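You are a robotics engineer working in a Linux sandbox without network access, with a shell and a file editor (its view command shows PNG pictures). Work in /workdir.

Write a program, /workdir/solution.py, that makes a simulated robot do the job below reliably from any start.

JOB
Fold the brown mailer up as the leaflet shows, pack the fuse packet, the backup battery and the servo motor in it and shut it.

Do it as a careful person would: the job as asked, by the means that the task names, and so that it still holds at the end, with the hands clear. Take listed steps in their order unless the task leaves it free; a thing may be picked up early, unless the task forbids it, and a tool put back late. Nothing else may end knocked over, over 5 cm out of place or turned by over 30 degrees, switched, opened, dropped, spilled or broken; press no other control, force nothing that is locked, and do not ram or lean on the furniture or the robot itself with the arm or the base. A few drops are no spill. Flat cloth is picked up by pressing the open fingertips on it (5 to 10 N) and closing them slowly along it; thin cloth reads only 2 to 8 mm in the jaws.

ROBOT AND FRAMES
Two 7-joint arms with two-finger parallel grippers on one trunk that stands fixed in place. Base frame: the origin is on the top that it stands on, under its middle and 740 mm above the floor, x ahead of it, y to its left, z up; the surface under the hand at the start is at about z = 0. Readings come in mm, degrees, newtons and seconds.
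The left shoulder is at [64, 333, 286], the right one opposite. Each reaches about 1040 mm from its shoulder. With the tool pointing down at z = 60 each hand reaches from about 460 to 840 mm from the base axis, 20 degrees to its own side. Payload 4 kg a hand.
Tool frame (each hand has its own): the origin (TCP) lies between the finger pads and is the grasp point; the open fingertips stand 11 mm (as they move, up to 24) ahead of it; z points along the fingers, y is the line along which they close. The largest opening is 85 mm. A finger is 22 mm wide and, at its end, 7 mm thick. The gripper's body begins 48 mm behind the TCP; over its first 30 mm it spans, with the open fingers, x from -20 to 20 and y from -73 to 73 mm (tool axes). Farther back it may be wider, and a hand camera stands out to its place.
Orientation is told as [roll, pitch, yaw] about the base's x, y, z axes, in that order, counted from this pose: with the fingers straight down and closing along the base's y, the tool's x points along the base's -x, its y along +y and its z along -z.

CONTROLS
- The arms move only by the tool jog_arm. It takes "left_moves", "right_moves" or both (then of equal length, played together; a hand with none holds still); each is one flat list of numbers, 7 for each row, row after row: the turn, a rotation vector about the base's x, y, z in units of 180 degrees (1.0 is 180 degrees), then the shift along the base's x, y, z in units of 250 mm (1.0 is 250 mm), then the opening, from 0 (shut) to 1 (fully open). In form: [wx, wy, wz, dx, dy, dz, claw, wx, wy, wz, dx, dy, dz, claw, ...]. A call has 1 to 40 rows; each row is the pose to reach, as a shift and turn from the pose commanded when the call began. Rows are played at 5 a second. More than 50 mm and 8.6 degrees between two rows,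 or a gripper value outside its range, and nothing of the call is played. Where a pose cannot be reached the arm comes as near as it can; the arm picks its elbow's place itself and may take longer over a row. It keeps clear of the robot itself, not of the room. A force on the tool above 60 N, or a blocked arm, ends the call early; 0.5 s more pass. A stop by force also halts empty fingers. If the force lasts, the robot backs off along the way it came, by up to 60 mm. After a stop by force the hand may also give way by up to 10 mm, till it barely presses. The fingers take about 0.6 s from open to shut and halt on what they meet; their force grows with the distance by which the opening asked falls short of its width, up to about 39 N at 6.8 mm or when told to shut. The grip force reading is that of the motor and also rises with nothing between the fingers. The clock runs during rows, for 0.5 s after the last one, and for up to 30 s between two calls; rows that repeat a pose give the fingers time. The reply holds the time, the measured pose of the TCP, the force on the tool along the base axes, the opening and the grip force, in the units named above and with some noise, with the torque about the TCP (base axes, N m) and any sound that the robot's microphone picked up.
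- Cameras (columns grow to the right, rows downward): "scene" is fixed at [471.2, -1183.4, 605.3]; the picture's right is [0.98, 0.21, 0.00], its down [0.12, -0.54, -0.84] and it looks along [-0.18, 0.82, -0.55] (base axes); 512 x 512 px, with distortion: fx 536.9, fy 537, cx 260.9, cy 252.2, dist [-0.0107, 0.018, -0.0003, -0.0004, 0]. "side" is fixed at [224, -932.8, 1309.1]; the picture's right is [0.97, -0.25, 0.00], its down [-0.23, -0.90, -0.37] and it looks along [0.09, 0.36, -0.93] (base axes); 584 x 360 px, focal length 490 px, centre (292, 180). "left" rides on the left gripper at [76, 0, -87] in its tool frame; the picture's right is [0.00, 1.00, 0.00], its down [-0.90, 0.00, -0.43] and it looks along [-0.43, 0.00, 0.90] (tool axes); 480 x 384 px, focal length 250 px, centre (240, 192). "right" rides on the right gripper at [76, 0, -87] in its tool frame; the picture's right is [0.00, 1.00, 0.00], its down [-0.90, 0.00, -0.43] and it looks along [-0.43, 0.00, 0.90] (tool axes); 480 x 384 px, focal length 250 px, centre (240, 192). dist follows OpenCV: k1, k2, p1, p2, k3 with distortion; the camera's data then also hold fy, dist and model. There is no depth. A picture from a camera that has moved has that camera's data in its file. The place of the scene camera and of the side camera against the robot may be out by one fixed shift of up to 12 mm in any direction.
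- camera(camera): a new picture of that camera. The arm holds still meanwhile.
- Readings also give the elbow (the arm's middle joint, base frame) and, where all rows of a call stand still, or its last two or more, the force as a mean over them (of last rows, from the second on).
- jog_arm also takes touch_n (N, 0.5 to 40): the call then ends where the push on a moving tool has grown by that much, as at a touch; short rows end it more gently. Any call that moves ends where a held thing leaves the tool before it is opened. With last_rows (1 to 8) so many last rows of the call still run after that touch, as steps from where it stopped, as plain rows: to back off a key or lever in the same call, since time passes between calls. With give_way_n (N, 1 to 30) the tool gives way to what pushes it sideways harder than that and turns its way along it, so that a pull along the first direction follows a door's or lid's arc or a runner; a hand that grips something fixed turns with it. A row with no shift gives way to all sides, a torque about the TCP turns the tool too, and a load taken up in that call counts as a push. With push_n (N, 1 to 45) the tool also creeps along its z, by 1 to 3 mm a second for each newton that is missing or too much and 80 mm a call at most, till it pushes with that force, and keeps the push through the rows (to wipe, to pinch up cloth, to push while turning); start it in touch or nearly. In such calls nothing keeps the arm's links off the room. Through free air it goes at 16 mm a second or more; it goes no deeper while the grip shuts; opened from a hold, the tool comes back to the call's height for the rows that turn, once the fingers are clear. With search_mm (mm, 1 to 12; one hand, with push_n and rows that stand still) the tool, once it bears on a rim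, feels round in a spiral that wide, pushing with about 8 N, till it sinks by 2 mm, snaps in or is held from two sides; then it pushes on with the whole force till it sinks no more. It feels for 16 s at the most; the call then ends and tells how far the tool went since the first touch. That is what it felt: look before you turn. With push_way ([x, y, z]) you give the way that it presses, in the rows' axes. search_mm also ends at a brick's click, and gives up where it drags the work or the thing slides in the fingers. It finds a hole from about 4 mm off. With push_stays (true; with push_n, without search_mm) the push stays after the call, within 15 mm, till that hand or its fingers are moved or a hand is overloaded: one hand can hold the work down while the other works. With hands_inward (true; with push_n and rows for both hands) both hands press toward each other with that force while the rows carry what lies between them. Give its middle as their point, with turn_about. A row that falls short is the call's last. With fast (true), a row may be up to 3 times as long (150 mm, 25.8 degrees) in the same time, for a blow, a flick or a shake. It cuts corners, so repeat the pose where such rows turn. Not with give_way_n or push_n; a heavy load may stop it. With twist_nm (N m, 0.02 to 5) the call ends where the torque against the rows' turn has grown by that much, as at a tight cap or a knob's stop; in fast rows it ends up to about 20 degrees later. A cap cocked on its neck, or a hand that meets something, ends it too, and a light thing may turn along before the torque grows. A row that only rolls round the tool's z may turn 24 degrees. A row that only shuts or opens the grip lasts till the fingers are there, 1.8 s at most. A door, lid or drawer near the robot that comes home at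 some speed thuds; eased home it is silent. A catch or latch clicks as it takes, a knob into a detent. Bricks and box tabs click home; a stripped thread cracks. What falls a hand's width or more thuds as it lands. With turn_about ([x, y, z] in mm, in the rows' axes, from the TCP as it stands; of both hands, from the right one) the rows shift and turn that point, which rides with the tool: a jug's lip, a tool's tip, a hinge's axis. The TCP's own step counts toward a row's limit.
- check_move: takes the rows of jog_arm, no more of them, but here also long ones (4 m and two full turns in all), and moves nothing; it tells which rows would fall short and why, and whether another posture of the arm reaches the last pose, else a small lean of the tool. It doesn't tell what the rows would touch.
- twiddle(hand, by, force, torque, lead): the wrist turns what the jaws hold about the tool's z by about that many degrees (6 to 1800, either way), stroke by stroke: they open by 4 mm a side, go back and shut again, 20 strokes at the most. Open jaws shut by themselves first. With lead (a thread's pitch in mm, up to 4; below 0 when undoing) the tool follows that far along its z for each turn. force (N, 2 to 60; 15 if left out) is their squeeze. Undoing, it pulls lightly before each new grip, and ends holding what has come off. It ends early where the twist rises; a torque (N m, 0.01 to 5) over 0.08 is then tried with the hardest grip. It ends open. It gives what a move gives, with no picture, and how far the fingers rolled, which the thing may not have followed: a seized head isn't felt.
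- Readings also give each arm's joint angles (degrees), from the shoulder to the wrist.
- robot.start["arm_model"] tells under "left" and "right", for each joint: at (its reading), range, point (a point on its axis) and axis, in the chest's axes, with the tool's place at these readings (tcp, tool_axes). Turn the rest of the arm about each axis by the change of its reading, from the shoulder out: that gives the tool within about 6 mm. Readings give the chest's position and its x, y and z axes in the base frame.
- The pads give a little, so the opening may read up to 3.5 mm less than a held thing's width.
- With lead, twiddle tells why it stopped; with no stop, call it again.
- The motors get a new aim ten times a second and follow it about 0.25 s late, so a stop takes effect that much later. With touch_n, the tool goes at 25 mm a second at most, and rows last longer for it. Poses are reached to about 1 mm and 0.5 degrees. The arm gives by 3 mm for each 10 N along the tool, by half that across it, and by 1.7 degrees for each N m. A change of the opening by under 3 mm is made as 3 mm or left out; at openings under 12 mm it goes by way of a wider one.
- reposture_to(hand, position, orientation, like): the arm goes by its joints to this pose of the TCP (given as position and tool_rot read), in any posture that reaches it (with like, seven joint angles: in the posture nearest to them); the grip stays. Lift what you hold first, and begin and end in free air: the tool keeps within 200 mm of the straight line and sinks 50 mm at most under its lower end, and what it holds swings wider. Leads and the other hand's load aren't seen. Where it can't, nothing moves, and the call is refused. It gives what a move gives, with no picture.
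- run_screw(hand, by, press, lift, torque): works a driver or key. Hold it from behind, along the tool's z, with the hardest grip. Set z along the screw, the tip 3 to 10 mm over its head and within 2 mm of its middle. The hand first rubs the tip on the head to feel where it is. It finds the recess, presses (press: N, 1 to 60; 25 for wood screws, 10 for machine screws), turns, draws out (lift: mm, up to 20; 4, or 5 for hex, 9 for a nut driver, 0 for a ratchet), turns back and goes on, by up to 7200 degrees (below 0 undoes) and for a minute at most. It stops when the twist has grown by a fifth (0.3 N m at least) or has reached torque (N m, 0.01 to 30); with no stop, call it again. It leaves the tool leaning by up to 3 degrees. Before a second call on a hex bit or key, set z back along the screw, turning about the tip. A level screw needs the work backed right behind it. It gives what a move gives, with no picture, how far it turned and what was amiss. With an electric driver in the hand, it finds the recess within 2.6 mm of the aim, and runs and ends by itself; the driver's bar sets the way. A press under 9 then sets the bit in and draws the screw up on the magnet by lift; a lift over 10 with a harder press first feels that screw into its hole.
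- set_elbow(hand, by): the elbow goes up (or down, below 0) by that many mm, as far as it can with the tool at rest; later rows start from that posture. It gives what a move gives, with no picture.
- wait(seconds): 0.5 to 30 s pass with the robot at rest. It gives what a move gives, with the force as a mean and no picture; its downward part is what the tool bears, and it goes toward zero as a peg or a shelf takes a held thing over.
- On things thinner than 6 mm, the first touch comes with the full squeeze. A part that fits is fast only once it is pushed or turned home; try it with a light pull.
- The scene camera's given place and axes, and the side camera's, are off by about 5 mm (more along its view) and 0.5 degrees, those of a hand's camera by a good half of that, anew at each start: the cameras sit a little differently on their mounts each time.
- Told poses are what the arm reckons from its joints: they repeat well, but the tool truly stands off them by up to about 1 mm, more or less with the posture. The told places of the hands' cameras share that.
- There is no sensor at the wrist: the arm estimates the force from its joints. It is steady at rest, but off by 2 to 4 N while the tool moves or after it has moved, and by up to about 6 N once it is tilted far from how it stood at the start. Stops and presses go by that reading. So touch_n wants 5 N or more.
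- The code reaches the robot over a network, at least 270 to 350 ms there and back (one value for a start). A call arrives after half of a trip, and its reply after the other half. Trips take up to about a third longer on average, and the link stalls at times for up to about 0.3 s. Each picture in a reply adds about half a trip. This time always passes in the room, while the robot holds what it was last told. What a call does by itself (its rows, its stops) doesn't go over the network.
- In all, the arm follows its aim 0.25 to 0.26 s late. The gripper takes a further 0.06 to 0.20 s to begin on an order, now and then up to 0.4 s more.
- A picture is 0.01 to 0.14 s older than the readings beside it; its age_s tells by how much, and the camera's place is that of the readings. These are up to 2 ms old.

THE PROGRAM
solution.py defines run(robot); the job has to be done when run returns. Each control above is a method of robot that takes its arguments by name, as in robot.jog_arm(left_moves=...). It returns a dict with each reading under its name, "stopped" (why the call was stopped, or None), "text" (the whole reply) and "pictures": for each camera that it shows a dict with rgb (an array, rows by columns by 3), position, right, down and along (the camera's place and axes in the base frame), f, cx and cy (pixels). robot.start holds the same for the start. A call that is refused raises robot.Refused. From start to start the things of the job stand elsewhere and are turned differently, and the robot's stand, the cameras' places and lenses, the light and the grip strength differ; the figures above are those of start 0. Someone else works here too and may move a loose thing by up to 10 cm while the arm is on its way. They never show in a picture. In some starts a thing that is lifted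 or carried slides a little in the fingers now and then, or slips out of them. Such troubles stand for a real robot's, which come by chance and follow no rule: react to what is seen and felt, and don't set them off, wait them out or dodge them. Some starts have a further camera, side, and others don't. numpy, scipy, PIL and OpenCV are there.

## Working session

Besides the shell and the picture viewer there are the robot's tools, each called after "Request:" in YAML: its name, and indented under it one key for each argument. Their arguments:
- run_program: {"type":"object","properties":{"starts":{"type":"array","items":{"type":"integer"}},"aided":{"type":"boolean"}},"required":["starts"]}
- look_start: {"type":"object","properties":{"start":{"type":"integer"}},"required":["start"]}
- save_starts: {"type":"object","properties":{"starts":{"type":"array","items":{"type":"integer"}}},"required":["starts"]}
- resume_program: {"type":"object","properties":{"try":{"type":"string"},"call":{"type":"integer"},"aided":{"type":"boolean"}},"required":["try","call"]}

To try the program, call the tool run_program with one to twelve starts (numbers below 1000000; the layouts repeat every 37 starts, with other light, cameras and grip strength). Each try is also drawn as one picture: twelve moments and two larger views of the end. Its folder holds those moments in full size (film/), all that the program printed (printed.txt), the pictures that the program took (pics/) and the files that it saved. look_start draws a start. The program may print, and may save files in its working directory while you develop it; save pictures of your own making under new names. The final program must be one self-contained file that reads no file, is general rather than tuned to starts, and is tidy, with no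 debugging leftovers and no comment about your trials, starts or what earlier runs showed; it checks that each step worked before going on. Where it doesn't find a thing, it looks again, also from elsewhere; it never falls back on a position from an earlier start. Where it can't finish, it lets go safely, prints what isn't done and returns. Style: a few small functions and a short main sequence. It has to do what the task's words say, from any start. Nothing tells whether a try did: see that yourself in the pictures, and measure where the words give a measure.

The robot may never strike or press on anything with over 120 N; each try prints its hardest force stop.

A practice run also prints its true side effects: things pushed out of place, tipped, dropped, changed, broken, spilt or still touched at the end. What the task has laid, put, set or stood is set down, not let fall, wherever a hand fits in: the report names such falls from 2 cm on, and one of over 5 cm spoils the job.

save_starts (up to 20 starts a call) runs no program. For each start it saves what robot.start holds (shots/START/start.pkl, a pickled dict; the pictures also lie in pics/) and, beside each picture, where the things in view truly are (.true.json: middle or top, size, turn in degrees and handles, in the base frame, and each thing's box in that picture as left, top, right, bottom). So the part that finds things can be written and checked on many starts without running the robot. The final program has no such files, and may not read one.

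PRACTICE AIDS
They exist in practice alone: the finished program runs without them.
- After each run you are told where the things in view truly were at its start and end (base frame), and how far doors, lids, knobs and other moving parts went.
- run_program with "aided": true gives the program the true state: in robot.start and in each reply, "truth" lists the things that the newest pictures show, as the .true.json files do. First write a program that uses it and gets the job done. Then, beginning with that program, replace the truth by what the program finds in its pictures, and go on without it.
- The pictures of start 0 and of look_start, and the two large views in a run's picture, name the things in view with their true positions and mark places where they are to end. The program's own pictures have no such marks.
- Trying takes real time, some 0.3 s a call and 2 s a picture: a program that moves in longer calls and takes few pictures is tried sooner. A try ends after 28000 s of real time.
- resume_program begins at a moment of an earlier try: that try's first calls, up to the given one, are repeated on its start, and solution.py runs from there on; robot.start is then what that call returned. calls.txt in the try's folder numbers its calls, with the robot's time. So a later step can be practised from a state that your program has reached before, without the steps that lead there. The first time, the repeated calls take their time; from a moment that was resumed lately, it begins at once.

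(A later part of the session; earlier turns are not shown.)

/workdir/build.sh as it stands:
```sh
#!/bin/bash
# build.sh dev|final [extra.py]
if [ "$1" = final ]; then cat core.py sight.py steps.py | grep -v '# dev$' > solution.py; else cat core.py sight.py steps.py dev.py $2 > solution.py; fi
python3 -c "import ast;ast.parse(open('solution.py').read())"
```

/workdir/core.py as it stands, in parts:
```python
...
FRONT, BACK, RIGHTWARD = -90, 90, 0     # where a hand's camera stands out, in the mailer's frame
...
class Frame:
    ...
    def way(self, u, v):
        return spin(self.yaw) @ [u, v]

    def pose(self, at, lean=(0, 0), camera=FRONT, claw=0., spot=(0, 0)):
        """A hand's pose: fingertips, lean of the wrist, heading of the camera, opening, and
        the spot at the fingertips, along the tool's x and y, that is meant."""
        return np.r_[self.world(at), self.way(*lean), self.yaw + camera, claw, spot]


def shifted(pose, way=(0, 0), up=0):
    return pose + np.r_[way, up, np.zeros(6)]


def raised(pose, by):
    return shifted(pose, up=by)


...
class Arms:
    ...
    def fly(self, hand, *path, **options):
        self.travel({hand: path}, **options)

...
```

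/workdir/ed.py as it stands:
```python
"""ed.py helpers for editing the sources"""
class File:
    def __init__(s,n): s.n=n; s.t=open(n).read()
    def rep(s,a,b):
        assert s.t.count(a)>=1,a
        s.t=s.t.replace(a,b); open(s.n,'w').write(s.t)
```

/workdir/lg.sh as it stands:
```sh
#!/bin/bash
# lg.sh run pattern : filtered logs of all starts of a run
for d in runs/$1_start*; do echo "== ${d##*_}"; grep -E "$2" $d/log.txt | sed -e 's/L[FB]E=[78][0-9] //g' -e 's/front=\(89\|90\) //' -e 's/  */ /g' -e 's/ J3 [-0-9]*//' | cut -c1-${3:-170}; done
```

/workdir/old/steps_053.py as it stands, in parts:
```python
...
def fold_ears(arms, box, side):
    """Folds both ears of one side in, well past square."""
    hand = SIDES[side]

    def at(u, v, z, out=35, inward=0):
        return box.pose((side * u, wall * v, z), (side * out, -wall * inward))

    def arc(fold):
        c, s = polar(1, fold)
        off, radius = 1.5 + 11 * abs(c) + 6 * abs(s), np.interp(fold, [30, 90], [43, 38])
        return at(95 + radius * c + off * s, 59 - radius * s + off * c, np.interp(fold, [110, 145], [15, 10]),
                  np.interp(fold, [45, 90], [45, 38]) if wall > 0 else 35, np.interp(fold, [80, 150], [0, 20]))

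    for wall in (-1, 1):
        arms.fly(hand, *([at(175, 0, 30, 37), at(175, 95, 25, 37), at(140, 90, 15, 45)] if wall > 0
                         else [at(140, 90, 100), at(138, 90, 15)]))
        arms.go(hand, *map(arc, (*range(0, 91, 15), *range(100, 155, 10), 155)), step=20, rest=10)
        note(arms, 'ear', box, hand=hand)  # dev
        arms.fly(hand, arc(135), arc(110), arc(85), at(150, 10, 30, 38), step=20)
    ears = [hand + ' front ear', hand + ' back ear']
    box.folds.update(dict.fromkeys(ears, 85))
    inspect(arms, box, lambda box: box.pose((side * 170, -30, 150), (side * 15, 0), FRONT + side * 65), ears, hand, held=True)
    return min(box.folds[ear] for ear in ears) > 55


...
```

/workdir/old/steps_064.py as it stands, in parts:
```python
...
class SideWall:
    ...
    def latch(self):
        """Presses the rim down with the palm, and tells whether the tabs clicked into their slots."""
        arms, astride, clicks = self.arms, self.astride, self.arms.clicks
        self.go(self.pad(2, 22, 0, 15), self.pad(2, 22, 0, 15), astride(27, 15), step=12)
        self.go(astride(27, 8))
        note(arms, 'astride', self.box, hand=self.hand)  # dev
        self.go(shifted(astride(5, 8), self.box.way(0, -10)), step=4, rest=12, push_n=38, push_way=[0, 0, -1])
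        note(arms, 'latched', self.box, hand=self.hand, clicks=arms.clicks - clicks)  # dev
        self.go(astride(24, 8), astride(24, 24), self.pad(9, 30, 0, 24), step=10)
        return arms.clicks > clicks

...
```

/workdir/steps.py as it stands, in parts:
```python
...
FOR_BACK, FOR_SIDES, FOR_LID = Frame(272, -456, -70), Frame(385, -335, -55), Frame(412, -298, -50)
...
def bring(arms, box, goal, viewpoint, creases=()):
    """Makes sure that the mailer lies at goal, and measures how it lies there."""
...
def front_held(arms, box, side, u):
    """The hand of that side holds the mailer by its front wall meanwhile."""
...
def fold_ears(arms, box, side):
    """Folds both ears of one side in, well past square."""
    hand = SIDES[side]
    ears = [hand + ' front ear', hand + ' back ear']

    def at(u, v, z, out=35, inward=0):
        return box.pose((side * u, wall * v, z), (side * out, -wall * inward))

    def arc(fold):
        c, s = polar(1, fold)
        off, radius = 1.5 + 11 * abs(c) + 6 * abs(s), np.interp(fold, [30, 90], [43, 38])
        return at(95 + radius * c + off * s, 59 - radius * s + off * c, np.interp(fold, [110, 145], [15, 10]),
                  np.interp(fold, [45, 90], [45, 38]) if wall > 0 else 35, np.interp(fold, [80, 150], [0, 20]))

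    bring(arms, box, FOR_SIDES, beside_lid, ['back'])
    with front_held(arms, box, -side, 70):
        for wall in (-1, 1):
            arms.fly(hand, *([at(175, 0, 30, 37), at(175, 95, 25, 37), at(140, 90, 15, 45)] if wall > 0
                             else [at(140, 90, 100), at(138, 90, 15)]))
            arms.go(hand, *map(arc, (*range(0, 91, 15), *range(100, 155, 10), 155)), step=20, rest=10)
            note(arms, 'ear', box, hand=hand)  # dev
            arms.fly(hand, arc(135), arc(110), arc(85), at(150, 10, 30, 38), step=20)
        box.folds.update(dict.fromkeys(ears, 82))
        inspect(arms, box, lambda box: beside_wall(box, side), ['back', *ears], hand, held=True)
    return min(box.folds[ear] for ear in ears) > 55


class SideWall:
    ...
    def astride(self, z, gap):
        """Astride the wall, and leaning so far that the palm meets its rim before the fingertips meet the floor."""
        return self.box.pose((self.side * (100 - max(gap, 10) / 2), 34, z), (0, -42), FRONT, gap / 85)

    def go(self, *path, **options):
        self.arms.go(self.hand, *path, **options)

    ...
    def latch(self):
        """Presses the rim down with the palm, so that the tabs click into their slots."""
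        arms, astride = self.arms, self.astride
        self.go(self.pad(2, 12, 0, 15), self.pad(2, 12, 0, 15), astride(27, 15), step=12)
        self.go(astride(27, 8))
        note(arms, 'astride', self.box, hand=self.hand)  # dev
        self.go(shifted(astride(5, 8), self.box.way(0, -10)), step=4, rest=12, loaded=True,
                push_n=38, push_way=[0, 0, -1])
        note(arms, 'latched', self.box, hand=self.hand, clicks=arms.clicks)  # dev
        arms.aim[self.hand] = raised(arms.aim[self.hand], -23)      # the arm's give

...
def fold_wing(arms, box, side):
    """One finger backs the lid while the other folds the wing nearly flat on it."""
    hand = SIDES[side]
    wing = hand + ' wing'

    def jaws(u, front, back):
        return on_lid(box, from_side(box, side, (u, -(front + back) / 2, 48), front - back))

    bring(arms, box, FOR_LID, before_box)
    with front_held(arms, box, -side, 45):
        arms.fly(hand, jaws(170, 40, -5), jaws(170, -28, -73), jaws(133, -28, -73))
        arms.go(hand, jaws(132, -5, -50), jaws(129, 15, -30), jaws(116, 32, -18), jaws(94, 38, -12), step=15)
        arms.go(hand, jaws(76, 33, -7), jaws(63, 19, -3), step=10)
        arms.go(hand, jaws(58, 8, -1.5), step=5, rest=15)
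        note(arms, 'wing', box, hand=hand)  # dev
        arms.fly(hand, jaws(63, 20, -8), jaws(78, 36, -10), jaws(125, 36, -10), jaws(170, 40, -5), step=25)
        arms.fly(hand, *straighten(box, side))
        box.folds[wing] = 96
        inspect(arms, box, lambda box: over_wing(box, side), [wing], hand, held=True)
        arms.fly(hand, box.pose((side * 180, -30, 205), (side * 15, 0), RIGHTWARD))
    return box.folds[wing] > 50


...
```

Request:
run_program:
  starts: [37,38,39,40,41,42]
  aided: true

```text
start 37: the program ran to its end; ended at 765 s after 333 calls; force stops 4, the hardest at 66 N; side effects: none; picture: runs/072_start37/film.png
truly, at the start (base frame, mm): brown mailer middle [321.0, -348.0, 2.0], turned 25.0 degrees; fuse packet middle [529.0, -576.0, 9.0], turned 109.0 degrees; brown mailer inside top [319.0, -344.0, 3.0], turned 25.0 degrees; backup battery middle [571.0, -485.0, 9.0], turned -31.0 degrees; servo motor middle [368.0, -654.0, 9.0], turned 174.0 degrees; leaflet middle [593.0, -135.0, 133.0], turned -45.0 degrees; brown mailer front wall middle [359.0, -428.0, 2.0], turned to 0.0 degrees (shut 90.0, open 0.0); brown mailer right front ear middle [467.0, -376.0, 2.0], turned to -0.0 degrees (shut 90.0, open 0.0); brown mailer right outer wall middle [439.0, -293.0, 2.0], turned to -0.0 degrees (shut 90.0, open 0.0); brown mailer left front ear middle [249.0, -478.0, 2.0], turned to -0.0 degrees (shut 90.0, open 0.0); brown mailer right wall top middle [470.0, -278.0, 2.0], turned to 0.0 degrees (shut 90.0, open 0.0); brown mailer right inner wall middle [501.0, -263.0, 2.0], turned to 0.0 degrees (shut 90.0, open 0.0); brown mailer right back ear middle [393.0, -217.0, 2.0], turned to 0.0 degrees (shut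 90.0, open 0.0); brown mailer right lid wing middle [346.0, -141.0, 2.0], turned to 0.0 degrees (shut 90.0, open 0.0); brown mailer left outer wall middle [203.0, -403.0, 2.0], turned to -0.0 degrees (shut 90.0, open 0.0); brown mailer back wall middle [283.0, -267.0, 2.0], turned to -0.0 degrees (shut 90.0, open 0.0)
truly, at the end (base frame, mm): brown mailer middle [416.0, -299.0, 2.0], turned -51.0 degrees; fuse packet middle [384.0, -259.0, 12.0], turned 38.0 degrees; brown mailer inside top [420.0, -297.0, 3.0], turned -51.0 degrees; backup battery middle [450.0, -342.0, 12.0], turned -143.0 degrees; servo motor middle [425.0, -297.0, 12.0], turned -141.0 degrees; brown mailer tuck flap middle [465.0, -260.0, 204.0], turned to 0.9 degrees (shut 90.0, open 0.0); pink cloth middle [146.0, -24.0, 17.0], its own corners [[87.0, -79.0, 1.0], [165.0, -61.0, 1.0], [229.0, 74.0, 1.0], [116.0, 59.0, 6.0]], 26% lying open; brown mailer right lid wing middle [532.0, -348.0, 121.0], turned to -0.2 degrees (shut 90.0, open 0.0); brown mailer right wall top middle [476.0, -374.0, 65.0], turned to 87.8 degrees (shut 90.0, open 0.0); brown mailer left lid wing middle [395.0, -175.0, 121.0], turned to 0.1 degrees (shut 90.0, open 0.0); brown mailer right front ear middle [451.0, -393.0, 32.0], turned to 89.5 degrees (shut 90.0, open 0.0); brown mailer lid middle [463.0, -262.0, 120.0], turned to -1.1 degrees (shut 90.0, open 0.0); brown mailer right outer wall middle [478.0, -376.0, 33.0], turned to 89.6 degrees (shut 90.0, open 0.0); brown mailer right inner wall middle [473.0, -371.0, 34.0], turned to 91.5 degrees (shut 90.0, open 0.0); brown mailer front wall middle [371.0, -335.0, 33.0], turned to 90.1 degrees (shut 90.0, open 0.0); brown mailer left wall top middle [357.0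, -225.0, 65.0], turned to 86.9 degrees (shut 90.0, open 0.0)
truly, parts that move: brown mailer front wall turns from 90 (shut) to 0 (open) degrees: 0 at the start, 0 to 148.2 on the way, 90.1 at the end; brown mailer right front ear turns from 90 (shut) to 0 (open) degrees: -0 at the start, -32.7 to 151.7 on the way, 89.5 at the end; brown mailer right outer wall turns from 90 (shut) to 0 (open) degrees: -0 at the start, -0.1 to 90.4 on the way, 89.6 at the end; brown mailer left front ear turns from 90 (shut) to 0 (open) degrees: -0 at the start, -32.7 to 150.7 on the way, 89.5 at the end; brown mailer right wall top turns from 90 (shut) to 0 (open) degrees: 0 at the start, -0.1 to 88.4 on the way, 87.8 at the end; brown mailer right inner wall turns from 90 (shut) to 0 (open) degrees: 0 at the start, 0 to 125.8 on the way, 91.5 at the end; brown mailer right back ear turns from 90 (shut) to 0 (open) degrees: 0 at the start, -39.2 to 142.6 on the way, 89.5 at the end; brown mailer right lid wing turns from 90 (shut) to 0 (open) degrees: 0 at the start, -0.6 to 1.4 on the way, -0.2 at the end
Not done: folding the right wing, and what follows (a hand was held up (stopped in row 11 (left hand): the force on the tool passed its limit at 60 N (the readings are from after the stop) (hand on the other arm); the commanded pose is now the measured one))

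start 38: the program ran to its end; ended at 757 s after 334 calls; force stops 4, the hardest at 65 N; side effects: none; picture: runs/072_start38/film.png
truly, at the start (base frame, mm): brown mailer middle [245.0, -407.0, 2.0], turned -59.0 degrees; fuse packet middle [528.0, -557.0, 9.0], turned -49.0 degrees; brown mailer inside top [248.0, -405.0, 3.0], turned -59.0 degrees; backup battery middle [580.0, -491.0, 9.0], turned -89.0 degrees; servo motor middle [468.0, -623.0, 9.0], turned -56.0 degrees; leaflet middle [511.0, -84.0, 133.0], turned -46.0 degrees; brown mailer right inner wall middle [348.0, -578.0, 2.0], turned to 0.0 degrees (shut 90.0, open 0.0); brown mailer right wall top middle [330.0, -549.0, 2.0], turned to 0.0 degrees (shut 90.0, open 0.0); brown mailer right back ear middle [382.0, -465.0, 2.0], turned to 0.0 degrees (shut 90.0, open 0.0); brown mailer right outer wall middle [312.0, -519.0, 2.0], turned to -0.0 degrees (shut 90.0, open 0.0); brown mailer right lid wing middle [453.0, -411.0, 2.0], turned to 0.0 degrees (shut 90.0, open 0.0); brown mailer right front ear middle [232.0, -556.0, 2.0], turned to -0.0 degrees (shut 90.0, open 0.0); brown mailer tuck flap middle [468.0, -273.0, 2.0], turned to -0.0 degrees (shut 90.0, open 0.0); brown mailer back wall middle [321.0, -361.0, 2.0], turned to -0.0 degrees (shut 90.0, open 0.0); brown mailer left lid wing middle [339.0, -222.0, 2.0], turned to 0.0 degrees (shut 90.0, open 0.0); model arm forearm middle [820.0, -670.0, 213.0], turned to -0.0 degrees (shut -15.0, open 95.0)
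truly, at the end (base frame, mm): brown mailer middle [412.0, -302.0, 2.0], turned -50.0 degrees; fuse packet middle [378.0, -263.0, 12.0], turned -140.0 degrees; brown mailer inside top [415.0, -299.0, 3.0], turned -50.0 degrees; backup battery middle [448.0, -343.0, 12.0], turned -138.0 degrees; servo motor middle [421.0, -300.0, 12.0], turned -140.0 degrees; brown mailer tuck flap middle [458.0, -263.0, 204.0], turned to 0.9 degrees (shut 90.0, open 0.0); pink cloth middle [146.0, -24.0, 17.0], its own corners [[87.0, -79.0, 1.0], [165.0, -61.0, 1.0], [229.0, 74.0, 1.0], [116.0, 59.0, 6.0]], 26% lying open; brown mailer right lid wing middle [528.0, -348.0, 121.0], turned to -0.4 degrees (shut 90.0, open 0.0); brown mailer left lid wing middle [386.0, -179.0, 121.0], turned to 0.0 degrees (shut 90.0, open 0.0); brown mailer right wall top middle [473.0, -375.0, 64.0], turned to 93.0 degrees (shut 90.0, open 0.0); brown mailer right front ear middle [449.0, -395.0, 32.0], turned to 89.5 degrees (shut 90.0, open 0.0); brown mailer lid middle [457.0, -264.0, 120.0], turned to -0.4 degrees (shut 90.0, open 0.0); brown mailer right outer wall middle [475.0, -377.0, 33.0], turned to 89.6 degrees (shut 90.0, open 0.0); brown mailer right inner wall middle [471.0, -372.0, 33.0], turned to 86.4 degrees (shut 90.0, open 0.0); brown mailer front wall middle [368.0, -339.0, 33.0], turned to 90.3 degrees (shut 90.0, open 0.0); brown mailer left wall top middle [350.0, -229.0, 65.0], turned to 87.7 degrees (shut 90.0, open 0.0)
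truly, parts that move: brown mailer right inner wall turns from 90 (shut) to 0 (open) degrees: 0 at the start, 0 to 126 on the way, 86.4 at the end; brown mailer right wall top turns from 90 (shut) to 0 (open) degrees: 0 at the start, 0 to 93.2 on the way, 93 at the end; brown mailer right back ear turns from 90 (shut) to 0 (open) degrees: 0 at the start, -35.4 to 143.6 on the way, 89.5 at the end; brown mailer right outer wall turns from 90 (shut) to 0 (open) degrees: -0 at the start, -0 to 90.4 on the way, 89.6 at the end; brown mailer right lid wing turns from 90 (shut) to 0 (open) degrees: 0 at the start, -0.5 to 1.4 on the way, -0.4 at the end; brown mailer right front ear turns from 90 (shut) to 0 (open) degrees: -0 at the start, -19.1 to 149.5 on the way, 89.5 at the end; brown mailer tuck flap turns from 90 (shut) to 0 (open) degrees: -0 at the start, -0 to 8.3 on the way, 0.9 at the end; brown mailer back wall turns from 90 (shut) to 0 (open) degrees: -0 at the start, -0 to 150 on the way, 89.3 at the end
Not done: folding the right wing, and what follows (a hand was held up (stopped in row 11 (right hand): the force on the tool passed its limit at 60 N (the readings are from after the stop) (hand on the other arm); the commanded pose is now the measured one))

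start 39: the program ran to its end; ended at 737 s after 322 calls; force stops 4, the hardest at 63 N; side effects: none; picture: runs/072_start39/film.png
truly, at the start (base frame, mm): brown mailer middle [230.0, -425.0, 2.0], turned -40.0 degrees; fuse packet middle [588.0, -406.0, 9.0], turned 167.0 degrees; brown mailer inside top [232.0, -422.0, 3.0], turned -40.0 degrees; backup battery middle [497.0, -514.0, 9.0], turned 150.0 degrees; servo motor middle [400.0, -654.0, 9.0], turned 14.0 degrees; leaflet middle [557.0, -131.0, 133.0], turned -43.0 degrees; brown mailer right inner wall middle [382.0, -553.0, 2.0], turned to 0.0 degrees (shut 90.0, open 0.0); brown mailer right back ear middle [378.0, -435.0, 2.0], turned to 0.0 degrees (shut 90.0, open 0.0); brown mailer right wall top middle [355.0, -531.0, 2.0], turned to 0.0 degrees (shut 90.0, open 0.0); brown mailer right outer wall middle [329.0, -509.0, 2.0], turned to -0.0 degrees (shut 90.0, open 0.0); brown mailer right lid wing middle [428.0, -361.0, 2.0], turned to 0.0 degrees (shut 90.0, open 0.0); brown mailer tuck flap middle [398.0, -226.0, 2.0], turned to -0.0 degrees (shut 90.0, open 0.0); brown mailer left lid wing middle [260.0, -218.0, 2.0], turned to 0.0 degrees (shut 90.0, open 0.0); brown mailer right front ear middle [265.0, -569.0, 2.0], turned to -0.0 degrees (shut 90.0, open 0.0); pink cloth middle [146.0, -24.0, 17.0], its own corners [[87.0, -79.0, 1.0], [165.0, -61.0, 1.0], [229.0, 74.0, 1.0], [116.0, 59.0, 6.0]], 26% lying open; brown mailer back wall middle [287.0, -357.0, 2.0], turned to -0.0 degrees (shut 90.0, open 0.0)
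truly, at the end (base frame, mm): brown mailer middle [412.0, -300.0, 2.0], turned -50.0 degrees; fuse packet middle [375.0, -260.0, 12.0], turned 41.0 degrees; brown mailer inside top [415.0, -298.0, 3.0], turned -50.0 degrees; backup battery middle [446.0, -340.0, 12.0], turned 41.0 degrees; servo motor middle [402.0, -305.0, 12.0], turned 40.0 degrees; brown mailer tuck flap middle [452.0, -266.0, 204.0], turned to 0.9 degrees (shut 90.0, open 0.0); pink cloth middle [146.0, -24.0, 17.0], its own corners [[87.0, -79.0, 1.0], [165.0, -61.0, 1.0], [229.0, 74.0, 1.0], [116.0, 59.0, 6.0]], 26% lying open; brown mailer right lid wing middle [526.0, -348.0, 121.0], turned to 0.1 degrees (shut 90.0, open 0.0); brown mailer left lid wing middle [383.0, -180.0, 121.0], turned to 0.1 degrees (shut 90.0, open 0.0); brown mailer right wall top middle [473.0, -373.0, 65.0], turned to 87.0 degrees (shut 90.0, open 0.0); brown mailer lid middle [455.0, -264.0, 120.0], turned to 2.4 degrees (shut 90.0, open 0.0); brown mailer right outer wall middle [475.0, -376.0, 33.0], turned to 89.6 degrees (shut 90.0, open 0.0); brown mailer right inner wall middle [471.0, -370.0, 34.0], turned to 92.3 degrees (shut 90.0, open 0.0); brown mailer front wall middle [368.0, -338.0, 33.0], turned to 89.7 degrees (shut 90.0, open 0.0); brown mailer left wall top middle [350.0, -228.0, 65.0], turned to 90.8 degrees (shut 90.0, open 0.0); brown mailer right back ear middle [498.0, -352.0, 32.0], turned to 89.5 degrees (shut 90.0, open 0.0)
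truly, parts that move: brown mailer right inner wall turns from 90 (shut) to 0 (open) degrees: 0 at the start, 0 to 128.7 on the way, 92.3 at the end; brown mailer right back ear turns from 90 (shut) to 0 (open) degrees: 0 at the start, -42.1 to 147.7 on the way, 89.5 at the end; brown mailer right wall top turns from 90 (shut) to 0 (open) degrees: 0 at the start, -1.8 to 94.7 on the way, 87 at the end; brown mailer right outer wall turns from 90 (shut) to 0 (open) degrees: -0 at the start, -0 to 90.5 on the way, 89.6 at the end; brown mailer right lid wing turns from 90 (shut) to 0 (open) degrees: 0 at the start, -0.2 to 1.3 on the way, 0.1 at the end; brown mailer tuck flap turns from 90 (shut) to 0 (open) degrees: -0 at the start, -0 to 8.3 on the way, 0.9 at the end; brown mailer left lid wing turns from 90 (shut) to 0 (open) degrees: 0 at the start, 0 to 0.2 on the way, 0.1 at the end; brown mailer right front ear turns from 90 (shut) to 0 (open) degrees: -0 at the start, -20.3 to 151.2 on the way, 89.5 at the end
Not done: folding the right wing, and what follows (a hand was held up (stopped in row 11 (right hand): the force on the tool passed its limit at 62 N (the readings are from after the stop) (hand on the other arm); the commanded pose is now the measured one))

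start 40: the program ran to its end; ended at 719 s after 312 calls; force stops 4, the hardest at 62 N; side effects: none; picture: runs/072_start40/film.png
truly, at the start (base frame, mm): brown mailer middle [330.0, -442.0, 2.0], turned -62.0 degrees; fuse packet middle [628.0, -484.0, 9.0], turned 43.0 degrees; brown mailer inside top [334.0, -440.0, 3.0], turned -62.0 degrees; backup battery middle [339.0, -667.0, 9.0], turned -51.0 degrees; servo motor middle [410.0, -710.0, 9.0], turned 141.0 degrees; leaflet middle [621.0, -161.0, 133.0], turned -44.0 degrees; brown mailer right wall top middle [407.0, -588.0, 2.0], turned to 0.0 degrees (shut 90.0, open 0.0); brown mailer right inner wall middle [423.0, -618.0, 2.0], turned to 0.0 degrees (shut 90.0, open 0.0); brown mailer right outer wall middle [391.0, -557.0, 2.0], turned to -0.0 degrees (shut 90.0, open 0.0); brown mailer right front ear middle [309.0, -589.0, 2.0], turned to -0.0 degrees (shut 90.0, open 0.0); brown mailer right back ear middle [464.0, -508.0, 2.0], turned to 0.0 degrees (shut 90.0, open 0.0); brown mailer left lid wing middle [435.0, -262.0, 2.0], turned to 0.0 degrees (shut 90.0, open 0.0); brown mailer front wall middle [252.0, -483.0, 2.0], turned to 0.0 degrees (shut 90.0, open 0.0); brown mailer back wall middle [409.0, -400.0, 2.0], turned to -0.0 degrees (shut 90.0, open 0.0); brown mailer right lid wing middle [538.0, -457.0, 2.0], turned to 0.0 degrees (shut 90.0, open 0.0); brown mailer tuck flap middle [560.0, -320.0, 2.0], turned to -0.0 degrees (shut 90.0, open 0.0)
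truly, at the end (base frame, mm): brown mailer middle [413.0, -297.0, 2.0], turned -50.0 degrees; fuse packet middle [378.0, -256.0, 12.0], turned 39.0 degrees; brown mailer inside top [416.0, -295.0, 3.0], turned -50.0 degrees; backup battery middle [447.0, -337.0, 12.0], turned -140.0 degrees; servo motor middle [403.0, -302.0, 12.0], turned 39.0 degrees; brown mailer tuck flap middle [458.0, -259.0, 204.0], turned to 1.0 degrees (shut 90.0, open 0.0); pink cloth middle [146.0, -24.0, 17.0], its own corners [[87.0, -79.0, 1.0], [165.0, -61.0, 1.0], [229.0, 74.0, 1.0], [116.0, 59.0, 6.0]], 26% lying open; brown mailer right lid wing middle [529.0, -344.0, 121.0], turned to -0.5 degrees (shut 90.0, open 0.0); brown mailer left lid wing middle [388.0, -175.0, 121.0], turned to 0.0 degrees (shut 90.0, open 0.0); brown mailer right wall top middle [474.0, -370.0, 65.0], turned to 83.1 degrees (shut 90.0, open 0.0); brown mailer right front ear middle [449.0, -391.0, 32.0], turned to 89.5 degrees (shut 90.0, open 0.0); brown mailer lid middle [458.0, -260.0, 121.0], turned to 0.1 degrees (shut 90.0, open 0.0); brown mailer right inner wall middle [471.0, -368.0, 34.0], turned to 96.2 degrees (shut 90.0, open 0.0); brown mailer right outer wall middle [476.0, -373.0, 33.0], turned to 89.6 degrees (shut 90.0, open 0.0); brown mailer front wall middle [369.0, -334.0, 33.0], turned to 89.7 degrees (shut 90.0, open 0.0); brown mailer left wall top middle [352.0, -224.0, 65.0], turned to 87.1 degrees (shut 90.0, open 0.0)
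truly, parts that move: brown mailer right wall top turns from 90 (shut) to 0 (open) degrees: 0 at the start, 0 to 84.3 on the way, 83.1 at the end; brown mailer right inner wall turns from 90 (shut) to 0 (open) degrees: 0 at the start, 0 to 128.2 on the way, 96.2 at the end; brown mailer right outer wall turns from 90 (shut) to 0 (open) degrees: -0 at the start, -0 to 90.4 on the way, 89.6 at the end; brown mailer right front ear turns from 90 (shut) to 0 (open) degrees: -0 at the start, -19.2 to 149.9 on the way, 89.5 at the end; brown mailer right back ear turns from 90 (shut) to 0 (open) degrees: 0 at the start, -37.5 to 146.3 on the way, 89.5 at the end; brown mailer left lid wing turns from 90 (shut) to 0 (open) degrees: 0 at the start, 0 to 0 on the way, 0 at the end; brown mailer front wall turns from 90 (shut) to 0 (open) degrees: 0 at the start, 0 to 143.3 on the way, 89.7 at the end; brown mailer back wall turns from 90 (shut) to 0 (open) degrees: -0 at the start, -0 to 150.5 on the way, 89.4 at the end
Not done: folding the right wing, and what follows (a hand was held up (stopped in row 11 (left hand): the force on the tool passed its limit at 61 N (the readings are from after the stop) (hand on the other arm); the commanded pose is now the measured one))

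start 41: the program ran to its end; ended at 695 s after 317 calls; force stops 4, the hardest at 64 N; side effects: none; picture: runs/072_start41/film.png
truly, at the start (base frame, mm): brown mailer middle [225.0, -430.0, 2.0], turned -64.0 degrees; fuse packet middle [470.0, -621.0, 9.0], turned 86.0 degrees; brown mailer inside top [228.0, -428.0, 3.0], turned -64.0 degrees; backup battery middle [507.0, -554.0, 9.0], turned 124.0 degrees; servo motor middle [565.0, -471.0, 9.0], turned -99.0 degrees; leaflet middle [569.0, -128.0, 133.0], turned -45.0 degrees; brown mailer right back ear middle [357.0, -499.0, 2.0], turned to 0.0 degrees (shut 90.0, open 0.0); brown mailer right wall top middle [298.0, -578.0, 2.0], turned to 0.0 degrees (shut 90.0, open 0.0); brown mailer right inner wall middle [313.0, -608.0, 2.0], turned to 0.0 degrees (shut 90.0, open 0.0); brown mailer right outer wall middle [282.0, -546.0, 2.0], turned to -0.0 degrees (shut 90.0, open 0.0); brown mailer right lid wing middle [432.0, -450.0, 2.0], turned to 0.0 degrees (shut 90.0, open 0.0); brown mailer right front ear middle [200.0, -577.0, 2.0], turned to -0.0 degrees (shut 90.0, open 0.0); brown mailer back wall middle [305.0, -390.0, 2.0], turned to -0.0 degrees (shut 90.0, open 0.0); brown mailer lid middle [383.0, -352.0, 2.0], turned to -0.0 degrees (shut 90.0, open 0.0); brown mailer left lid wing middle [335.0, -252.0, 2.0], turned to 0.0 degrees (shut 90.0, open 0.0); brown mailer front wall middle [145.0, -469.0, 2.0], turned to 0.0 degrees (shut 90.0, open 0.0)
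truly, at the end (base frame, mm): brown mailer middle [409.0, -297.0, 2.0], turned -50.0 degrees; fuse packet middle [374.0, -257.0, 12.0], turned 41.0 degrees; brown mailer inside top [412.0, -295.0, 3.0], turned -50.0 degrees; backup battery middle [445.0, -337.0, 12.0], turned 41.0 degrees; servo motor middle [418.0, -295.0, 12.0], turned -140.0 degrees; brown mailer tuck flap middle [457.0, -257.0, 204.0], turned to 1.0 degrees (shut 90.0, open 0.0); pink cloth middle [146.0, -24.0, 17.0], its own corners [[87.0, -79.0, 1.0], [165.0, -61.0, 1.0], [229.0, 74.0, 1.0], [116.0, 59.0, 6.0]], 26% lying open; brown mailer right lid wing middle [526.0, -344.0, 121.0], turned to -0.4 degrees (shut 90.0, open 0.0); brown mailer left lid wing middle [385.0, -174.0, 121.0], turned to 0.1 degrees (shut 90.0, open 0.0); brown mailer right wall top middle [470.0, -371.0, 65.0], turned to 87.6 degrees (shut 90.0, open 0.0); brown mailer right front ear middle [446.0, -391.0, 32.0], turned to 89.5 degrees (shut 90.0, open 0.0); brown mailer lid middle [456.0, -259.0, 120.0], turned to -1.1 degrees (shut 90.0, open 0.0); brown mailer right outer wall middle [472.0, -373.0, 33.0], turned to 89.6 degrees (shut 90.0, open 0.0); brown mailer right inner wall middle [468.0, -368.0, 34.0], turned to 91.8 degrees (shut 90.0, open 0.0); brown mailer front wall middle [365.0, -334.0, 33.0], turned to 89.9 degrees (shut 90.0, open 0.0); brown mailer left wall top middle [349.0, -224.0, 64.0], turned to 92.7 degrees (shut 90.0, open 0.0)
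truly, parts that move: brown mailer right back ear turns from 90 (shut) to 0 (open) degrees: 0 at the start, -37.2 to 147.8 on the way, 89.5 at the end; brown mailer right wall top turns from 90 (shut) to 0 (open) degrees: 0 at the start, -1.8 to 87.8 on the way, 87.6 at the end; brown mailer right inner wall turns from 90 (shut) to 0 (open) degrees: 0 at the start, 0 to 125.8 on the way, 91.8 at the end; brown mailer right outer wall turns from 90 (shut) to 0 (open) degrees: -0 at the start, -0 to 90.4 on the way, 89.6 at the end; brown mailer right lid wing turns from 90 (shut) to 0 (open) degrees: 0 at the start, -0.9 to 1.3 on the way, -0.4 at the end; brown mailer right front ear turns from 90 (shut) to 0 (open) degrees: -0 at the start, -14.9 to 150.2 on the way, 89.5 at the end; brown mailer back wall turns from 90 (shut) to 0 (open) degrees: -0 at the start, -0 to 150.4 on the way, 89.3 at the end; brown mailer lid turns from 90 (shut) to 0 (open) degrees: -0 at the start, -11 to 36.4 on the way, -1.1 at the end
Not done: folding the right wing, and what follows (a hand was held up (stopped in row 11 (right hand): the force on the tool passed its limit at 64 N (the readings are from after the stop) (hand on the other arm); the commanded pose is now the measured one))

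start 42: the program ran to its end; ended at 685 s after 300 calls; force stops 4, the hardest at 64 N; side effects: none; picture: runs/072_start42/film.png
truly, at the start (base frame, mm): brown mailer middle [290.0, -469.0, 2.0], turned -39.0 degrees; fuse packet middle [549.0, -520.0, 9.0], turned 60.0 degrees; brown mailer inside top [292.0, -466.0, 3.0], turned -39.0 degrees; backup battery middle [409.0, -695.0, 9.0], turned 66.0 degrees; servo motor middle [500.0, -623.0, 9.0], turned 22.0 degrees; brown mailer right inner wall middle [445.0, -593.0, 2.0], turned to 0.0 degrees (shut 90.0, open 0.0); brown mailer right wall top middle [419.0, -572.0, 2.0], turned to 0.0 degrees (shut 90.0, open 0.0); brown mailer right outer wall middle [391.0, -550.0, 2.0], turned to -0.0 degrees (shut 90.0, open 0.0); brown mailer right front ear middle [329.0, -613.0, 2.0], turned to -0.0 degrees (shut 90.0, open 0.0); brown mailer right back ear middle [438.0, -476.0, 2.0], turned to 0.0 degrees (shut 90.0, open 0.0); leaflet middle [569.0, -143.0, 133.0], turned -42.0 degrees; brown mailer right lid wing middle [486.0, -400.0, 2.0], turned to 0.0 degrees (shut 90.0, open 0.0); brown mailer front wall middle [234.0, -538.0, 2.0], turned to 0.0 degrees (shut 90.0, open 0.0); brown mailer back wall middle [345.0, -399.0, 2.0], turned to -0.0 degrees (shut 90.0, open 0.0); model arm hand middle [820.0, -681.0, 270.0], turned to -0.0 degrees (shut -15.0, open 90.0); model arm forearm middle [820.0, -670.0, 213.0], turned to -0.0 degrees (shut -15.0, open 95.0)
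truly, at the end (base frame, mm): brown mailer middle [413.0, -298.0, 2.0], turned -50.0 degrees; fuse packet middle [378.0, -259.0, 12.0], turned 40.0 degrees; brown mailer inside top [416.0, -296.0, 3.0], turned -50.0 degrees; backup battery middle [448.0, -339.0, 12.0], turned 40.0 degrees; servo motor middle [404.0, -304.0, 12.0], turned 40.0 degrees; brown mailer tuck flap middle [460.0, -259.0, 204.0], turned to 1.0 degrees (shut 90.0, open 0.0); pink cloth middle [146.0, -24.0, 17.0], its own corners [[87.0, -79.0, 1.0], [165.0, -61.0, 1.0], [229.0, 74.0, 1.0], [116.0, 59.0, 6.0]], 26% lying open; brown mailer right lid wing middle [529.0, -345.0, 121.0], turned to -0.4 degrees (shut 90.0, open 0.0); brown mailer left lid wing middle [388.0, -176.0, 121.0], turned to 0.0 degrees (shut 90.0, open 0.0); brown mailer right wall top middle [474.0, -372.0, 65.0], turned to 88.3 degrees (shut 90.0, open 0.0); brown mailer right front ear middle [449.0, -392.0, 32.0], turned to 89.5 degrees (shut 90.0, open 0.0); brown mailer lid middle [459.0, -260.0, 120.0], turned to -0.8 degrees (shut 90.0, open 0.0); brown mailer right outer wall middle [476.0, -374.0, 33.0], turned to 89.6 degrees (shut 90.0, open 0.0); brown mailer right inner wall middle [471.0, -369.0, 34.0], turned to 91.0 degrees (shut 90.0, open 0.0); brown mailer front wall middle [368.0, -335.0, 33.0], turned to 89.8 degrees (shut 90.0, open 0.0); brown mailer left wall top middle [352.0, -225.0, 65.0], turned to 86.9 degrees (shut 90.0, open 0.0)
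truly, parts that move: brown mailer right inner wall turns from 90 (shut) to 0 (open) degrees: 0 at the start, 0 to 125 on the way, 91 at the end; brown mailer right wall top turns from 90 (shut) to 0 (open) degrees: 0 at the start, 0 to 89.9 on the way, 88.3 at the end; brown mailer right outer wall turns from 90 (shut) to 0 (open) degrees: -0 at the start, -0 to 90.4 on the way, 89.6 at the end; brown mailer right front ear turns from 90 (shut) to 0 (open) degrees: -0 at the start, -20.5 to 147.1 on the way, 89.5 at the end; brown mailer right back ear turns from 90 (shut) to 0 (open) degrees: 0 at the start, -31.9 to 144.1 on the way, 89.5 at the end; brown mailer right lid wing turns from 90 (shut) to 0 (open) degrees: 0 at the start, -1 to 1.4 on the way, -0.4 at the end; brown mailer front wall turns from 90 (shut) to 0 (open) degrees: 0 at the start, 0 to 143.8 on the way, 89.8 at the end; brown mailer back wall turns from 90 (shut) to 0 (open) degrees: -0 at the start, -0 to 149.1 on the way, 89.4 at the end
Not done: folding the right wing, and what follows (a hand was held up (stopped in row 11 (left hand): the force on the tool passed its limit at 60 N (the readings are from after the stop) (hand on the other arm); the commanded pose is now the measured one))
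```

```bash
cd /workdir; python3 - <<'E'
from ed import File
s=File('steps.py')
s.rep("""    bring(arms, box, FOR_LID, before_box)
    with front_held(arms, box, -side, 45):
""","""    bring(arms, box, FOR_LID, before_box)
    aside = box.pose((side * 180, -40, 205), (side * 15, 0), RIGHTWARD)
    arms.fly(hand, aside)
    with front_held(arms, box, -side, 45):
""")
s.rep("        arms.fly(hand, box.pose((side * 180, -30, 205), (side * 15, 0), RIGHTWARD))\n","        arms.fly(hand, aside)\n")
E
./build.sh dev; python3 allfake.py 0 1 2>&1 | cut -c1-170; ./lg.sh 072 'AGAIN|TROUBLE|latched|lifted|leant|left the tool|stopped' 150 | grep -v -E 'right wing|other arm|changed by as much|passed its limit' | sed -e 's/[LR][FB]E=90 //g'; for d in runs/072*; do grep -E 'inspect' $d/log.txt | sed -E 's/.*err\[([^]]*)\].*share=([0-9.]*).*/\1 \2/' | awk '{a=sqrt($1*$1+$2*$2); if(a>m)m=a; y=$3<0?-$3:$3; if(y>my)my=y; if(ms==""||$4<ms)ms=$4} END{print "maxerr",m,"yaw",my,"minshare",ms}'; done
```

```text
/workdir/solution.py:1205: UserWarning: Gimbal lock detected. Setting third angle to zero since it is not possible to uniquely determine all angles.
  rep = f(**k); s.n += 1; s.truth = rep.get('truth'); s.clock = rep.get('clock', s.clock)
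== 0 [321.0, -348.0] 25.0
[153 t=426 after shut] l: J4 39..61 J5 -0..26 J6 60..87 J7 58..76 gap (16, 21, 34) low 47 self 247
[154 t=427 after shut] l: J4 40..40 J5 27..27 J6 87..87 J7 57..57 gap (16, 21, 34) low 47 self 247
[155 t=431 after astride] l: J4 37..40 J5 29..36 J6 88..89 J7 54..57 gap (16, 21, 34) low 25 self 247
[156 t=433 after latched] l: J4 38..38 J5 36..36 J6 89..89 J7 53..53 gap (22, 21, 34) low 22 self 247
   t 674
== 1 [245.0, -408.0] -59.0
[158 t=427 after shut] l: J4 39..61 J5 -0..26 J6 60..87 J7 58..76 gap (16, 21, 34) low 47 self 247
[159 t=428 after shut] l: J4 40..40 J5 27..27 J6 87..87 J7 57..57 gap (16, 21, 34) low 47 self 247
[160 t=433 after astride] l: J4 37..40 J5 29..36 J6 88..89 J7 54..57 gap (16, 21, 34) low 25 self 247
[161 t=434 after latched] l: J4 37..37 J5 36..36 J6 89..89 J7 53..53 gap (22, 21, 34) low 22 self 247
   t 674
== start37
 #24 jog_arm ['stopped in row 16 (right hand): the held thing left the tool; the commanded pose is now the measured one']
#53 t130 lifted err[-3.5 -4.1 1. ] | front=64 | r [-69 -91 57] F[ -1 -11 8] gap 0.0
#155 t397 latched err[-0.2 1.6 -0.4] clicks=2 | back=83 RIW=100 ROW=90 RWT=80 | r [94 31 20] F[-7 10 37] gap 9.6 o[-63 -56 38]
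 #189 jog_arm ['stopped in row 7 (left hand): the held thing left the tool; the commanded pose is now the measured one']
#189 t475 latched err[ 3.3 4.8 -2.3] tilt 1 clicks=2 | LIW=113 LOW=90 LWT=66 RIW=91 ROW=90 RWT=88 | l [-92 29 20] F[-2 -3 
#193 t485 AGAIN what=locking the left wall | LIW=74 LOW=51 LWT=34 RIW=91 ROW=90 RWT=88
 #206 jog_arm ['heard: click, click', 'stopped in row 5 (left hand): the held thing left the tool; the commanded pose is now the measured one']
#206 t516 latched err[ 1.2 0.7 -1.1] clicks=4 | LIW=92 LOW=90 LWT=88 RIW=91 ROW=90 RWT=88 | l [-94 31 18] F[1 0 1] gap 10.
== start38
#54 t122 lifted err[ 0.9 -0.1 1.1] | front=63 | r [ 73 -85 57] F[ 1 -9 5] gap 0.0
#156 t386 latched err[-1.7 2.7 -0.3] clicks=0 | back=82 RIW=109 ROW=90 RWT=71 | r [93 33 21] F[-10 11 37] gap 9.7 o[-63 -55 38]
#190 t469 latched err[ 2.4 2.4 -1.7] clicks=2 | LIW=110 LOW=90 LWT=69 RIW=94 ROW=90 RWT=86 | l [-91 29 19] F[-13 8 38] gap
#194 t478 AGAIN what=locking the left wall | LIW=76 LOW=51 LWT=38 RIW=94 ROW=90 RWT=86
 #207 jog_arm ['heard: click, click', 'stopped in row 5 (left hand): the held thing left the tool; the commanded pose is now the measured one']
#207 t508 latched err[ 1.7 -0.5 -0.2] tilt 1 clicks=4 | front=91 LIW=92 LOW=90 LWT=89 RIW=86 ROW=90 RWT=93 | l [-93 32 18]
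== start39
#59 t137 lifted err[6.1 0.2 1.4] | front=64 | r [ 73 -85 56] F[ 0 -10 9] gap 0.0
#161 t408 latched err[ 1.7 1.6 -0.5] clicks=2 | back=84 RIW=94 ROW=90 RWT=87 | r [96 32 18] F[-3 12 38] gap 10.0 o[-65 -57 38]
 #195 jog_arm ['heard: click, click', 'stopped in row 5 (left hand): the held thing left the tool; the commanded pose is now the measured one']
#195 t486 latched err[ 2.8 0.5 -0.3] tilt 1 clicks=4 | LIW=88 LOW=90 LWT=92 RIW=92 ROW=90 RWT=87 | l [-92 31 19] F[-3 1 1] gap 9.
== start40
#49 t118 lifted err[ 3.1 -0.5 1.1] | front=61 | r [ 72 -86 56] F[ 1 -9 9] gap 0.0
#151 t388 latched err[-0. -0.3 -0.5] clicks=0 | back=82 RIW=111 ROW=90 RWT=69 | r [95 32 22] F[-5 8 39] gap 9.5 o[-63 -57 38]
 #185 jog_arm ['heard: click, click', 'stopped in row 5 (left hand): the held thing left the tool; the commanded pose is now the measured one']
#185 t469 latched err[ 1.6 1.6 -1. ] tilt 1 clicks=4 | LIW=92 LOW=90 LWT=88 RIW=96 ROW=90 RWT=83 | l [-95 31 18] F[-1 0 0]
== start41
#54 t115 lifted err[2.9 0.9 1. ] | front=62 | r [ 72 -84 57] F[ 0 -10 8] gap 0.0
#156 t374 latched err[ 0.1 0.2 -0.3] clicks=0 | back=83 RIW=101 ROW=90 RWT=79 | r [96 31 19] F[-7 12 36] gap 10.0 o[-63 -57 38]
#190 t453 latched err[ 2.7 1.3 -2.1] clicks=4 | LIW=101 LOW=90 LWT=80 RIW=92 ROW=90 RWT=88 | l [-92 29 19] F[-13 12 37] ga
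== start42
 #24 jog_arm ['stopped in row 4 (right hand): the held thing left the tool; the commanded pose is now the measured one']
#37 t85 lifted err[2. 0.1 1.5] | front=65 | r [ 73 -84 58] F[ 2 -9 7] gap 0.0
#139 t352 latched err[-0.3 1. -0. ] clicks=0 | back=83 RIW=101 ROW=90 RWT=79 | r [94 31 19] F[-5 8 37] gap 9.5 o[-64 -57 38]
 #173 jog_arm ['heard: click, click', 'stopped in row 6 (left hand): the held thing left the tool; the commanded pose is now the measured one']
#173 t431 latched err[ 0.9 2.5 -1.2] tilt 1 clicks=4 | LIW=92 LOW=90 LWT=88 RIW=91 ROW=90 RWT=88 | l [-93 31 19] F[-3 -2 0
maxerr 8.58429 yaw 0.7 minshare 0.65
maxerr 6.7897 yaw 0.7 minshare 0.67
maxerr 4.29418 yaw 0.9 minshare 0.63
maxerr 7.28972 yaw 0.9 minshare 0.7
maxerr 2.80713 yaw 0.9 minshare 0.62
maxerr 4.96488 yaw 1 minshare 0.62
```

```bash
cd /workdir; grep -H -E 'inspect' runs/072*/log.txt | sed -E 's/runs.072_start//; s/.log.txt//; s/\|.*//' | awk '{s=$0; sub(/.*err\[/,"",s); sub(/\].*/,"",s); split(s,a," "); sh=$0; sub(/.*share=/,"",sh); if (sqrt(a[1]*a[1]+a[2]*a[2])>4.5 || sh+0<.66) print}' | cut -c1-130; ./lg.sh 072 ' (astride|survey|dragged) ' 130 | sed -e 's/[LR][FB]E=90 //g' -e 's/RIW=[0-9]* ROW=90 RWT=[0-9]* | l/| l/'; cat runs/072*/joints.txt | python3 -c "
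import sys,re,numpy as np
A=np.array([list(map(int,re.findall(r'-?\d+',l))) for l in sys.stdin]); L=A[:,8:11]; R=A[:,18:21]
print('left elbow b max',((L[:,0]+L[:,1])/2**.5).max(),'right elbow b range',((R[:,0]+R[:,1])/2**.5).min(),((R[:,0]+R[:,1])/2**.5).max()); print(A[:,1:8].min(0),A[:,1:8].max(0),A[:,11:18].min(0),A[:,11:18].max(0))"
```

```text
37:#108 t270 inspect err[-0.7 -4.9  0.1] share=0.77 back=85.15 
37:#161 t409 inspect err[-1.1 -1.3 -0.6] share=0.65 left wall=0.0 left inner wall=0.0 
37:#199 t495 inspect err[ 8.5 -1.2  0.4] share=0.75 left wall=54.9 left inner wall=65.12 
38:#162 t399 inspect err[-4.5  1.5 -0.3] share=0.74 left wall=0.0 left inner wall=0.0 
38:#169 t410 inspect err[-4.6  1.8  0.3] share=0.71 left wall=0.0 left inner wall=0.0 
38:#196 t479 inspect err[-4.2  1.9 -0.2] share=0.67 left wall=45.0 left inner wall=66.0 
38:#200 t487 inspect err[-6.7 -1.1 -0. ] share=0.79 left wall=44.34 left inner wall=77.95 
39:#137 t347 inspect err[ 1.7  2.7 -0.4] share=0.63 back=41.19 right front ear=81.0 right back ear=81.0 
39:#140 t353 inspect err[ 2.   3.8 -0.5] share=0.65 right wall=1.03 right inner wall=-3.7 
40:#114 t289 inspect err[4.5 3.8 0.1] share=0.73 back=82.26 left front ear=81.0 left back ear=81.0 
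40:#168 t423 inspect err[ 6.5  3.3 -0. ] share=0.79 left wall=7.58 left inner wall=-13.66 
41:#132 t315 inspect err[ 0.6  0.6 -0.2] tilt 1 share=0.64 back=48.51 right front ear=81.0 right back ear=81.0 
41:#135 t321 inspect err[-0.1  1.6 -0.3] share=0.62 right wall=1.53 right inner wall=-5.23 
42:#115 t292 inspect err[-0.9  1.7 -0.8] share=0.65 back=43.13 right front ear=81.0 right back ear=81.0 
42:#118 t297 inspect err[-1.3  3.  -1. ] share=0.62 right wall=1.26 right inner wall=-4.8 
42:#152 t375 inspect err[-4.1  2.8 -0.2] share=0.73 left wall=0.0 left inner wall=0.0 
== start37
#9 t20 survey err[-3.4 -0. -0. ] share=0.97 mount=[-0. 0.1 0. -0.1 -1.3 -3.7 0.3] | 
#154 t392 astride err[-0.2 1.6 -0.4] tilt 1 | back=81 RIW=122 ROW=90 RWT=57 | r [94 33 26] F[-4 -2 -1] gap 10.0
#188 t473 astride err[ 0.4 5.9 -2.3] | LIW=123 LOW=90 LWT=53 | l [-94 31 28] F[ 3
#205 t514 astride err[-1.7 0.4 -1.1] | LIW=122 LOW=90 LWT=55 | l [-96 33 27] F[ 3 -1 0] 
== start38
#9 t21 survey err[-2.3 -0.5 -0. ] share=0.93 mount=[ 0.1 -0.1 0. -2.2 1.6 -3.2 -0. ] | 
#43 t95 dragged err[ 3.8 -7. 5. ] short=54.97 | 
#155 t382 astride err[-1.7 2.7 -0.3] tilt 1 | back=81 RIW=122 ROW=90 RWT=58 | r [93 33 26] F[-6 -3 0] gap 9.2
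#189 t465 astride err[-0.7 5. -1.7] | LIW=124 LOW=90 LWT=53 | l [-94 32 28] F[-2 -4 -1] 
#206 t506 astride err[-0.5 0.1 -0.2] | LIW=121 LOW=90 LWT=58 | l [-95 34 27] F[ 0 1 -1] 
== start39
#9 t20 survey err[1.9 0.9 0. ] share=0.89 mount=[-0.3 0.1 -0.1 -0.3 -1.4 -1.3 -0.3] | 
#49 t112 dragged err[-1.5 -0.3 1.2] short=29.72 | 
#160 t404 astride err[ 1.7 1.6 -0.5] | back=82 RIW=123 ROW=90 RWT=53 | r [94 34 27] F[ 0 -3 0] gap 11.2
#194 t484 astride err[1.3 1.7 0.7] | LIW=111 LOW=90 LWT=69 | l [-94 33 28] F[ 1 -1 -3] g
== start40
#9 t21 survey err[ 0.4 -2.5 0.1] share=0.96 mount=[-0.1 -0.1 -0. 1.3 1.8 -1.2 -0.2] | 
#150 t384 astride err[-0.9 0.3 -0.5] | back=82 RIW=121 ROW=90 RWT=58 | r [94 33 27] F[-6 0 -2] gap 9.2
#184 t467 astride err[-0.6 2.2 -1. ] | LIW=123 LOW=90 LWT=54 | l [-95 33 27] F[ 1 -1 -2]
== start41
#9 t19 survey err[-0.1 -2.1 -0.4] share=0.92 mount=[-0.1 -0.3 -0.1 1.6 0.1 0.4 -0.3] | 
#43 t88 dragged err[ 1.2 -7. 4.7] short=55.98 | 
#155 t369 astride err[0.7 1.1 0.7] | back=81 RIW=122 ROW=90 RWT=57 | r [95 33 27] F[-5 0 1] gap 10.0
#189 t448 astride err[-0.3 3.9 -2.1] | LIW=124 LOW=90 LWT=53 | l [-94 32 29] F[-1 -3 6] 
== start42
#9 t19 survey err[-1.7 0. -0.5] share=0.96 mount=[ 0. -0.2 -0.1 2.2 2.7 -1.3 -0.2] | 
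#138 t347 astride err[-0.3 1. -0. ] | back=81 RIW=122 ROW=90 RWT=57 | r [94 32 26] F[-3 -6 1] gap 9.5
#172 t429 astride err[-1.3 3.1 -1.2] | LIW=124 LOW=90 LWT=54 | l [-95 33 28] F[ 0 -4 -2]
left elbow b max 333.7544007200504 right elbow b range -443.35595180396524 130.10764773832474
[  34    7  -54   22  -89  -88 -167] [137  83 109 131 154 103 160] [ -60  -54  -18   49 -112  -19 -133] [ 87  76  94 140  42 117  97]
```

```bash
cd /workdir; python3 - <<'E'
from ed import File
s=File('steps.py')
s.rep("""    bring(arms, box, FOR_SIDES, beside_lid, ['back'])
""","""    bring(arms, box, FOR_SIDES, beside_lid)
""")
s.rep("['back', *ears], hand, held=True)","ears, hand, held=True)")
s.rep("""        arms, astride = self.arms, self.astride
""","""        arms, astride, clicks = self.arms, self.astride, self.arms.clicks
""")
s.rep("""        self.go(shifted(astride(5, 8), self.box.way(0, -10)), step=4, rest=12, loaded=True,
                push_n=38, push_way=[0, 0, -1])
""","""        pressed = shifted(astride(5, 8), self.box.way(-12 * (self.side < 0), -10))      # the arm gives aslant
        for _ in range(4):
            cut_short = arms.go(self.hand, pressed, step=4, rest=12, loaded=True, push_n=42, push_way=[0, 0, -1])
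            if not cut_short or arms.clicks > clicks:
                break
""")
s.rep("raised(arms.aim[self.hand], -23)      # the arm's give","raised(arms.aim[self.hand], 0 if cut_short else -25)")
E
./build.sh dev; python3 allfake.py 6 7 2>/dev/null | cut -c1-170
```

```text
== 6 [333.0, -456.0] -7.0
[153 t=415 after shut] l: J4 39..61 J5 -0..26 J6 60..87 J7 58..76 gap (16, 21, 34) low 47 self 247
[154 t=416 after shut] l: J4 40..40 J5 27..27 J6 87..87 J7 57..57 gap (16, 21, 34) low 47 self 247
[155 t=420 after astride] l: J4 40..42 J5 29..35 J6 87..87 J7 52..57 gap (14, 21, 34) low 25 self 247
[156 t=422 after latched] l: J4 42..42 J5 36..36 J6 87..87 J7 51..51 gap (18, 21, 34) low 22 self 247
   t 664
== 7 [287.0, -407.0] -14.0
[153 t=414 after shut] l: J4 39..61 J5 -0..26 J6 60..87 J7 58..76 gap (16, 21, 34) low 47 self 247
[154 t=415 after shut] l: J4 40..40 J5 27..27 J6 87..87 J7 57..57 gap (16, 21, 34) low 47 self 247
[155 t=419 after astride] l: J4 40..42 J5 29..35 J6 87..87 J7 52..57 gap (14, 21, 34) low 25 self 247
[156 t=421 after latched] l: J4 42..42 J5 36..36 J6 87..87 J7 51..51 gap (18, 21, 34) low 22 self 247
   t 661
```

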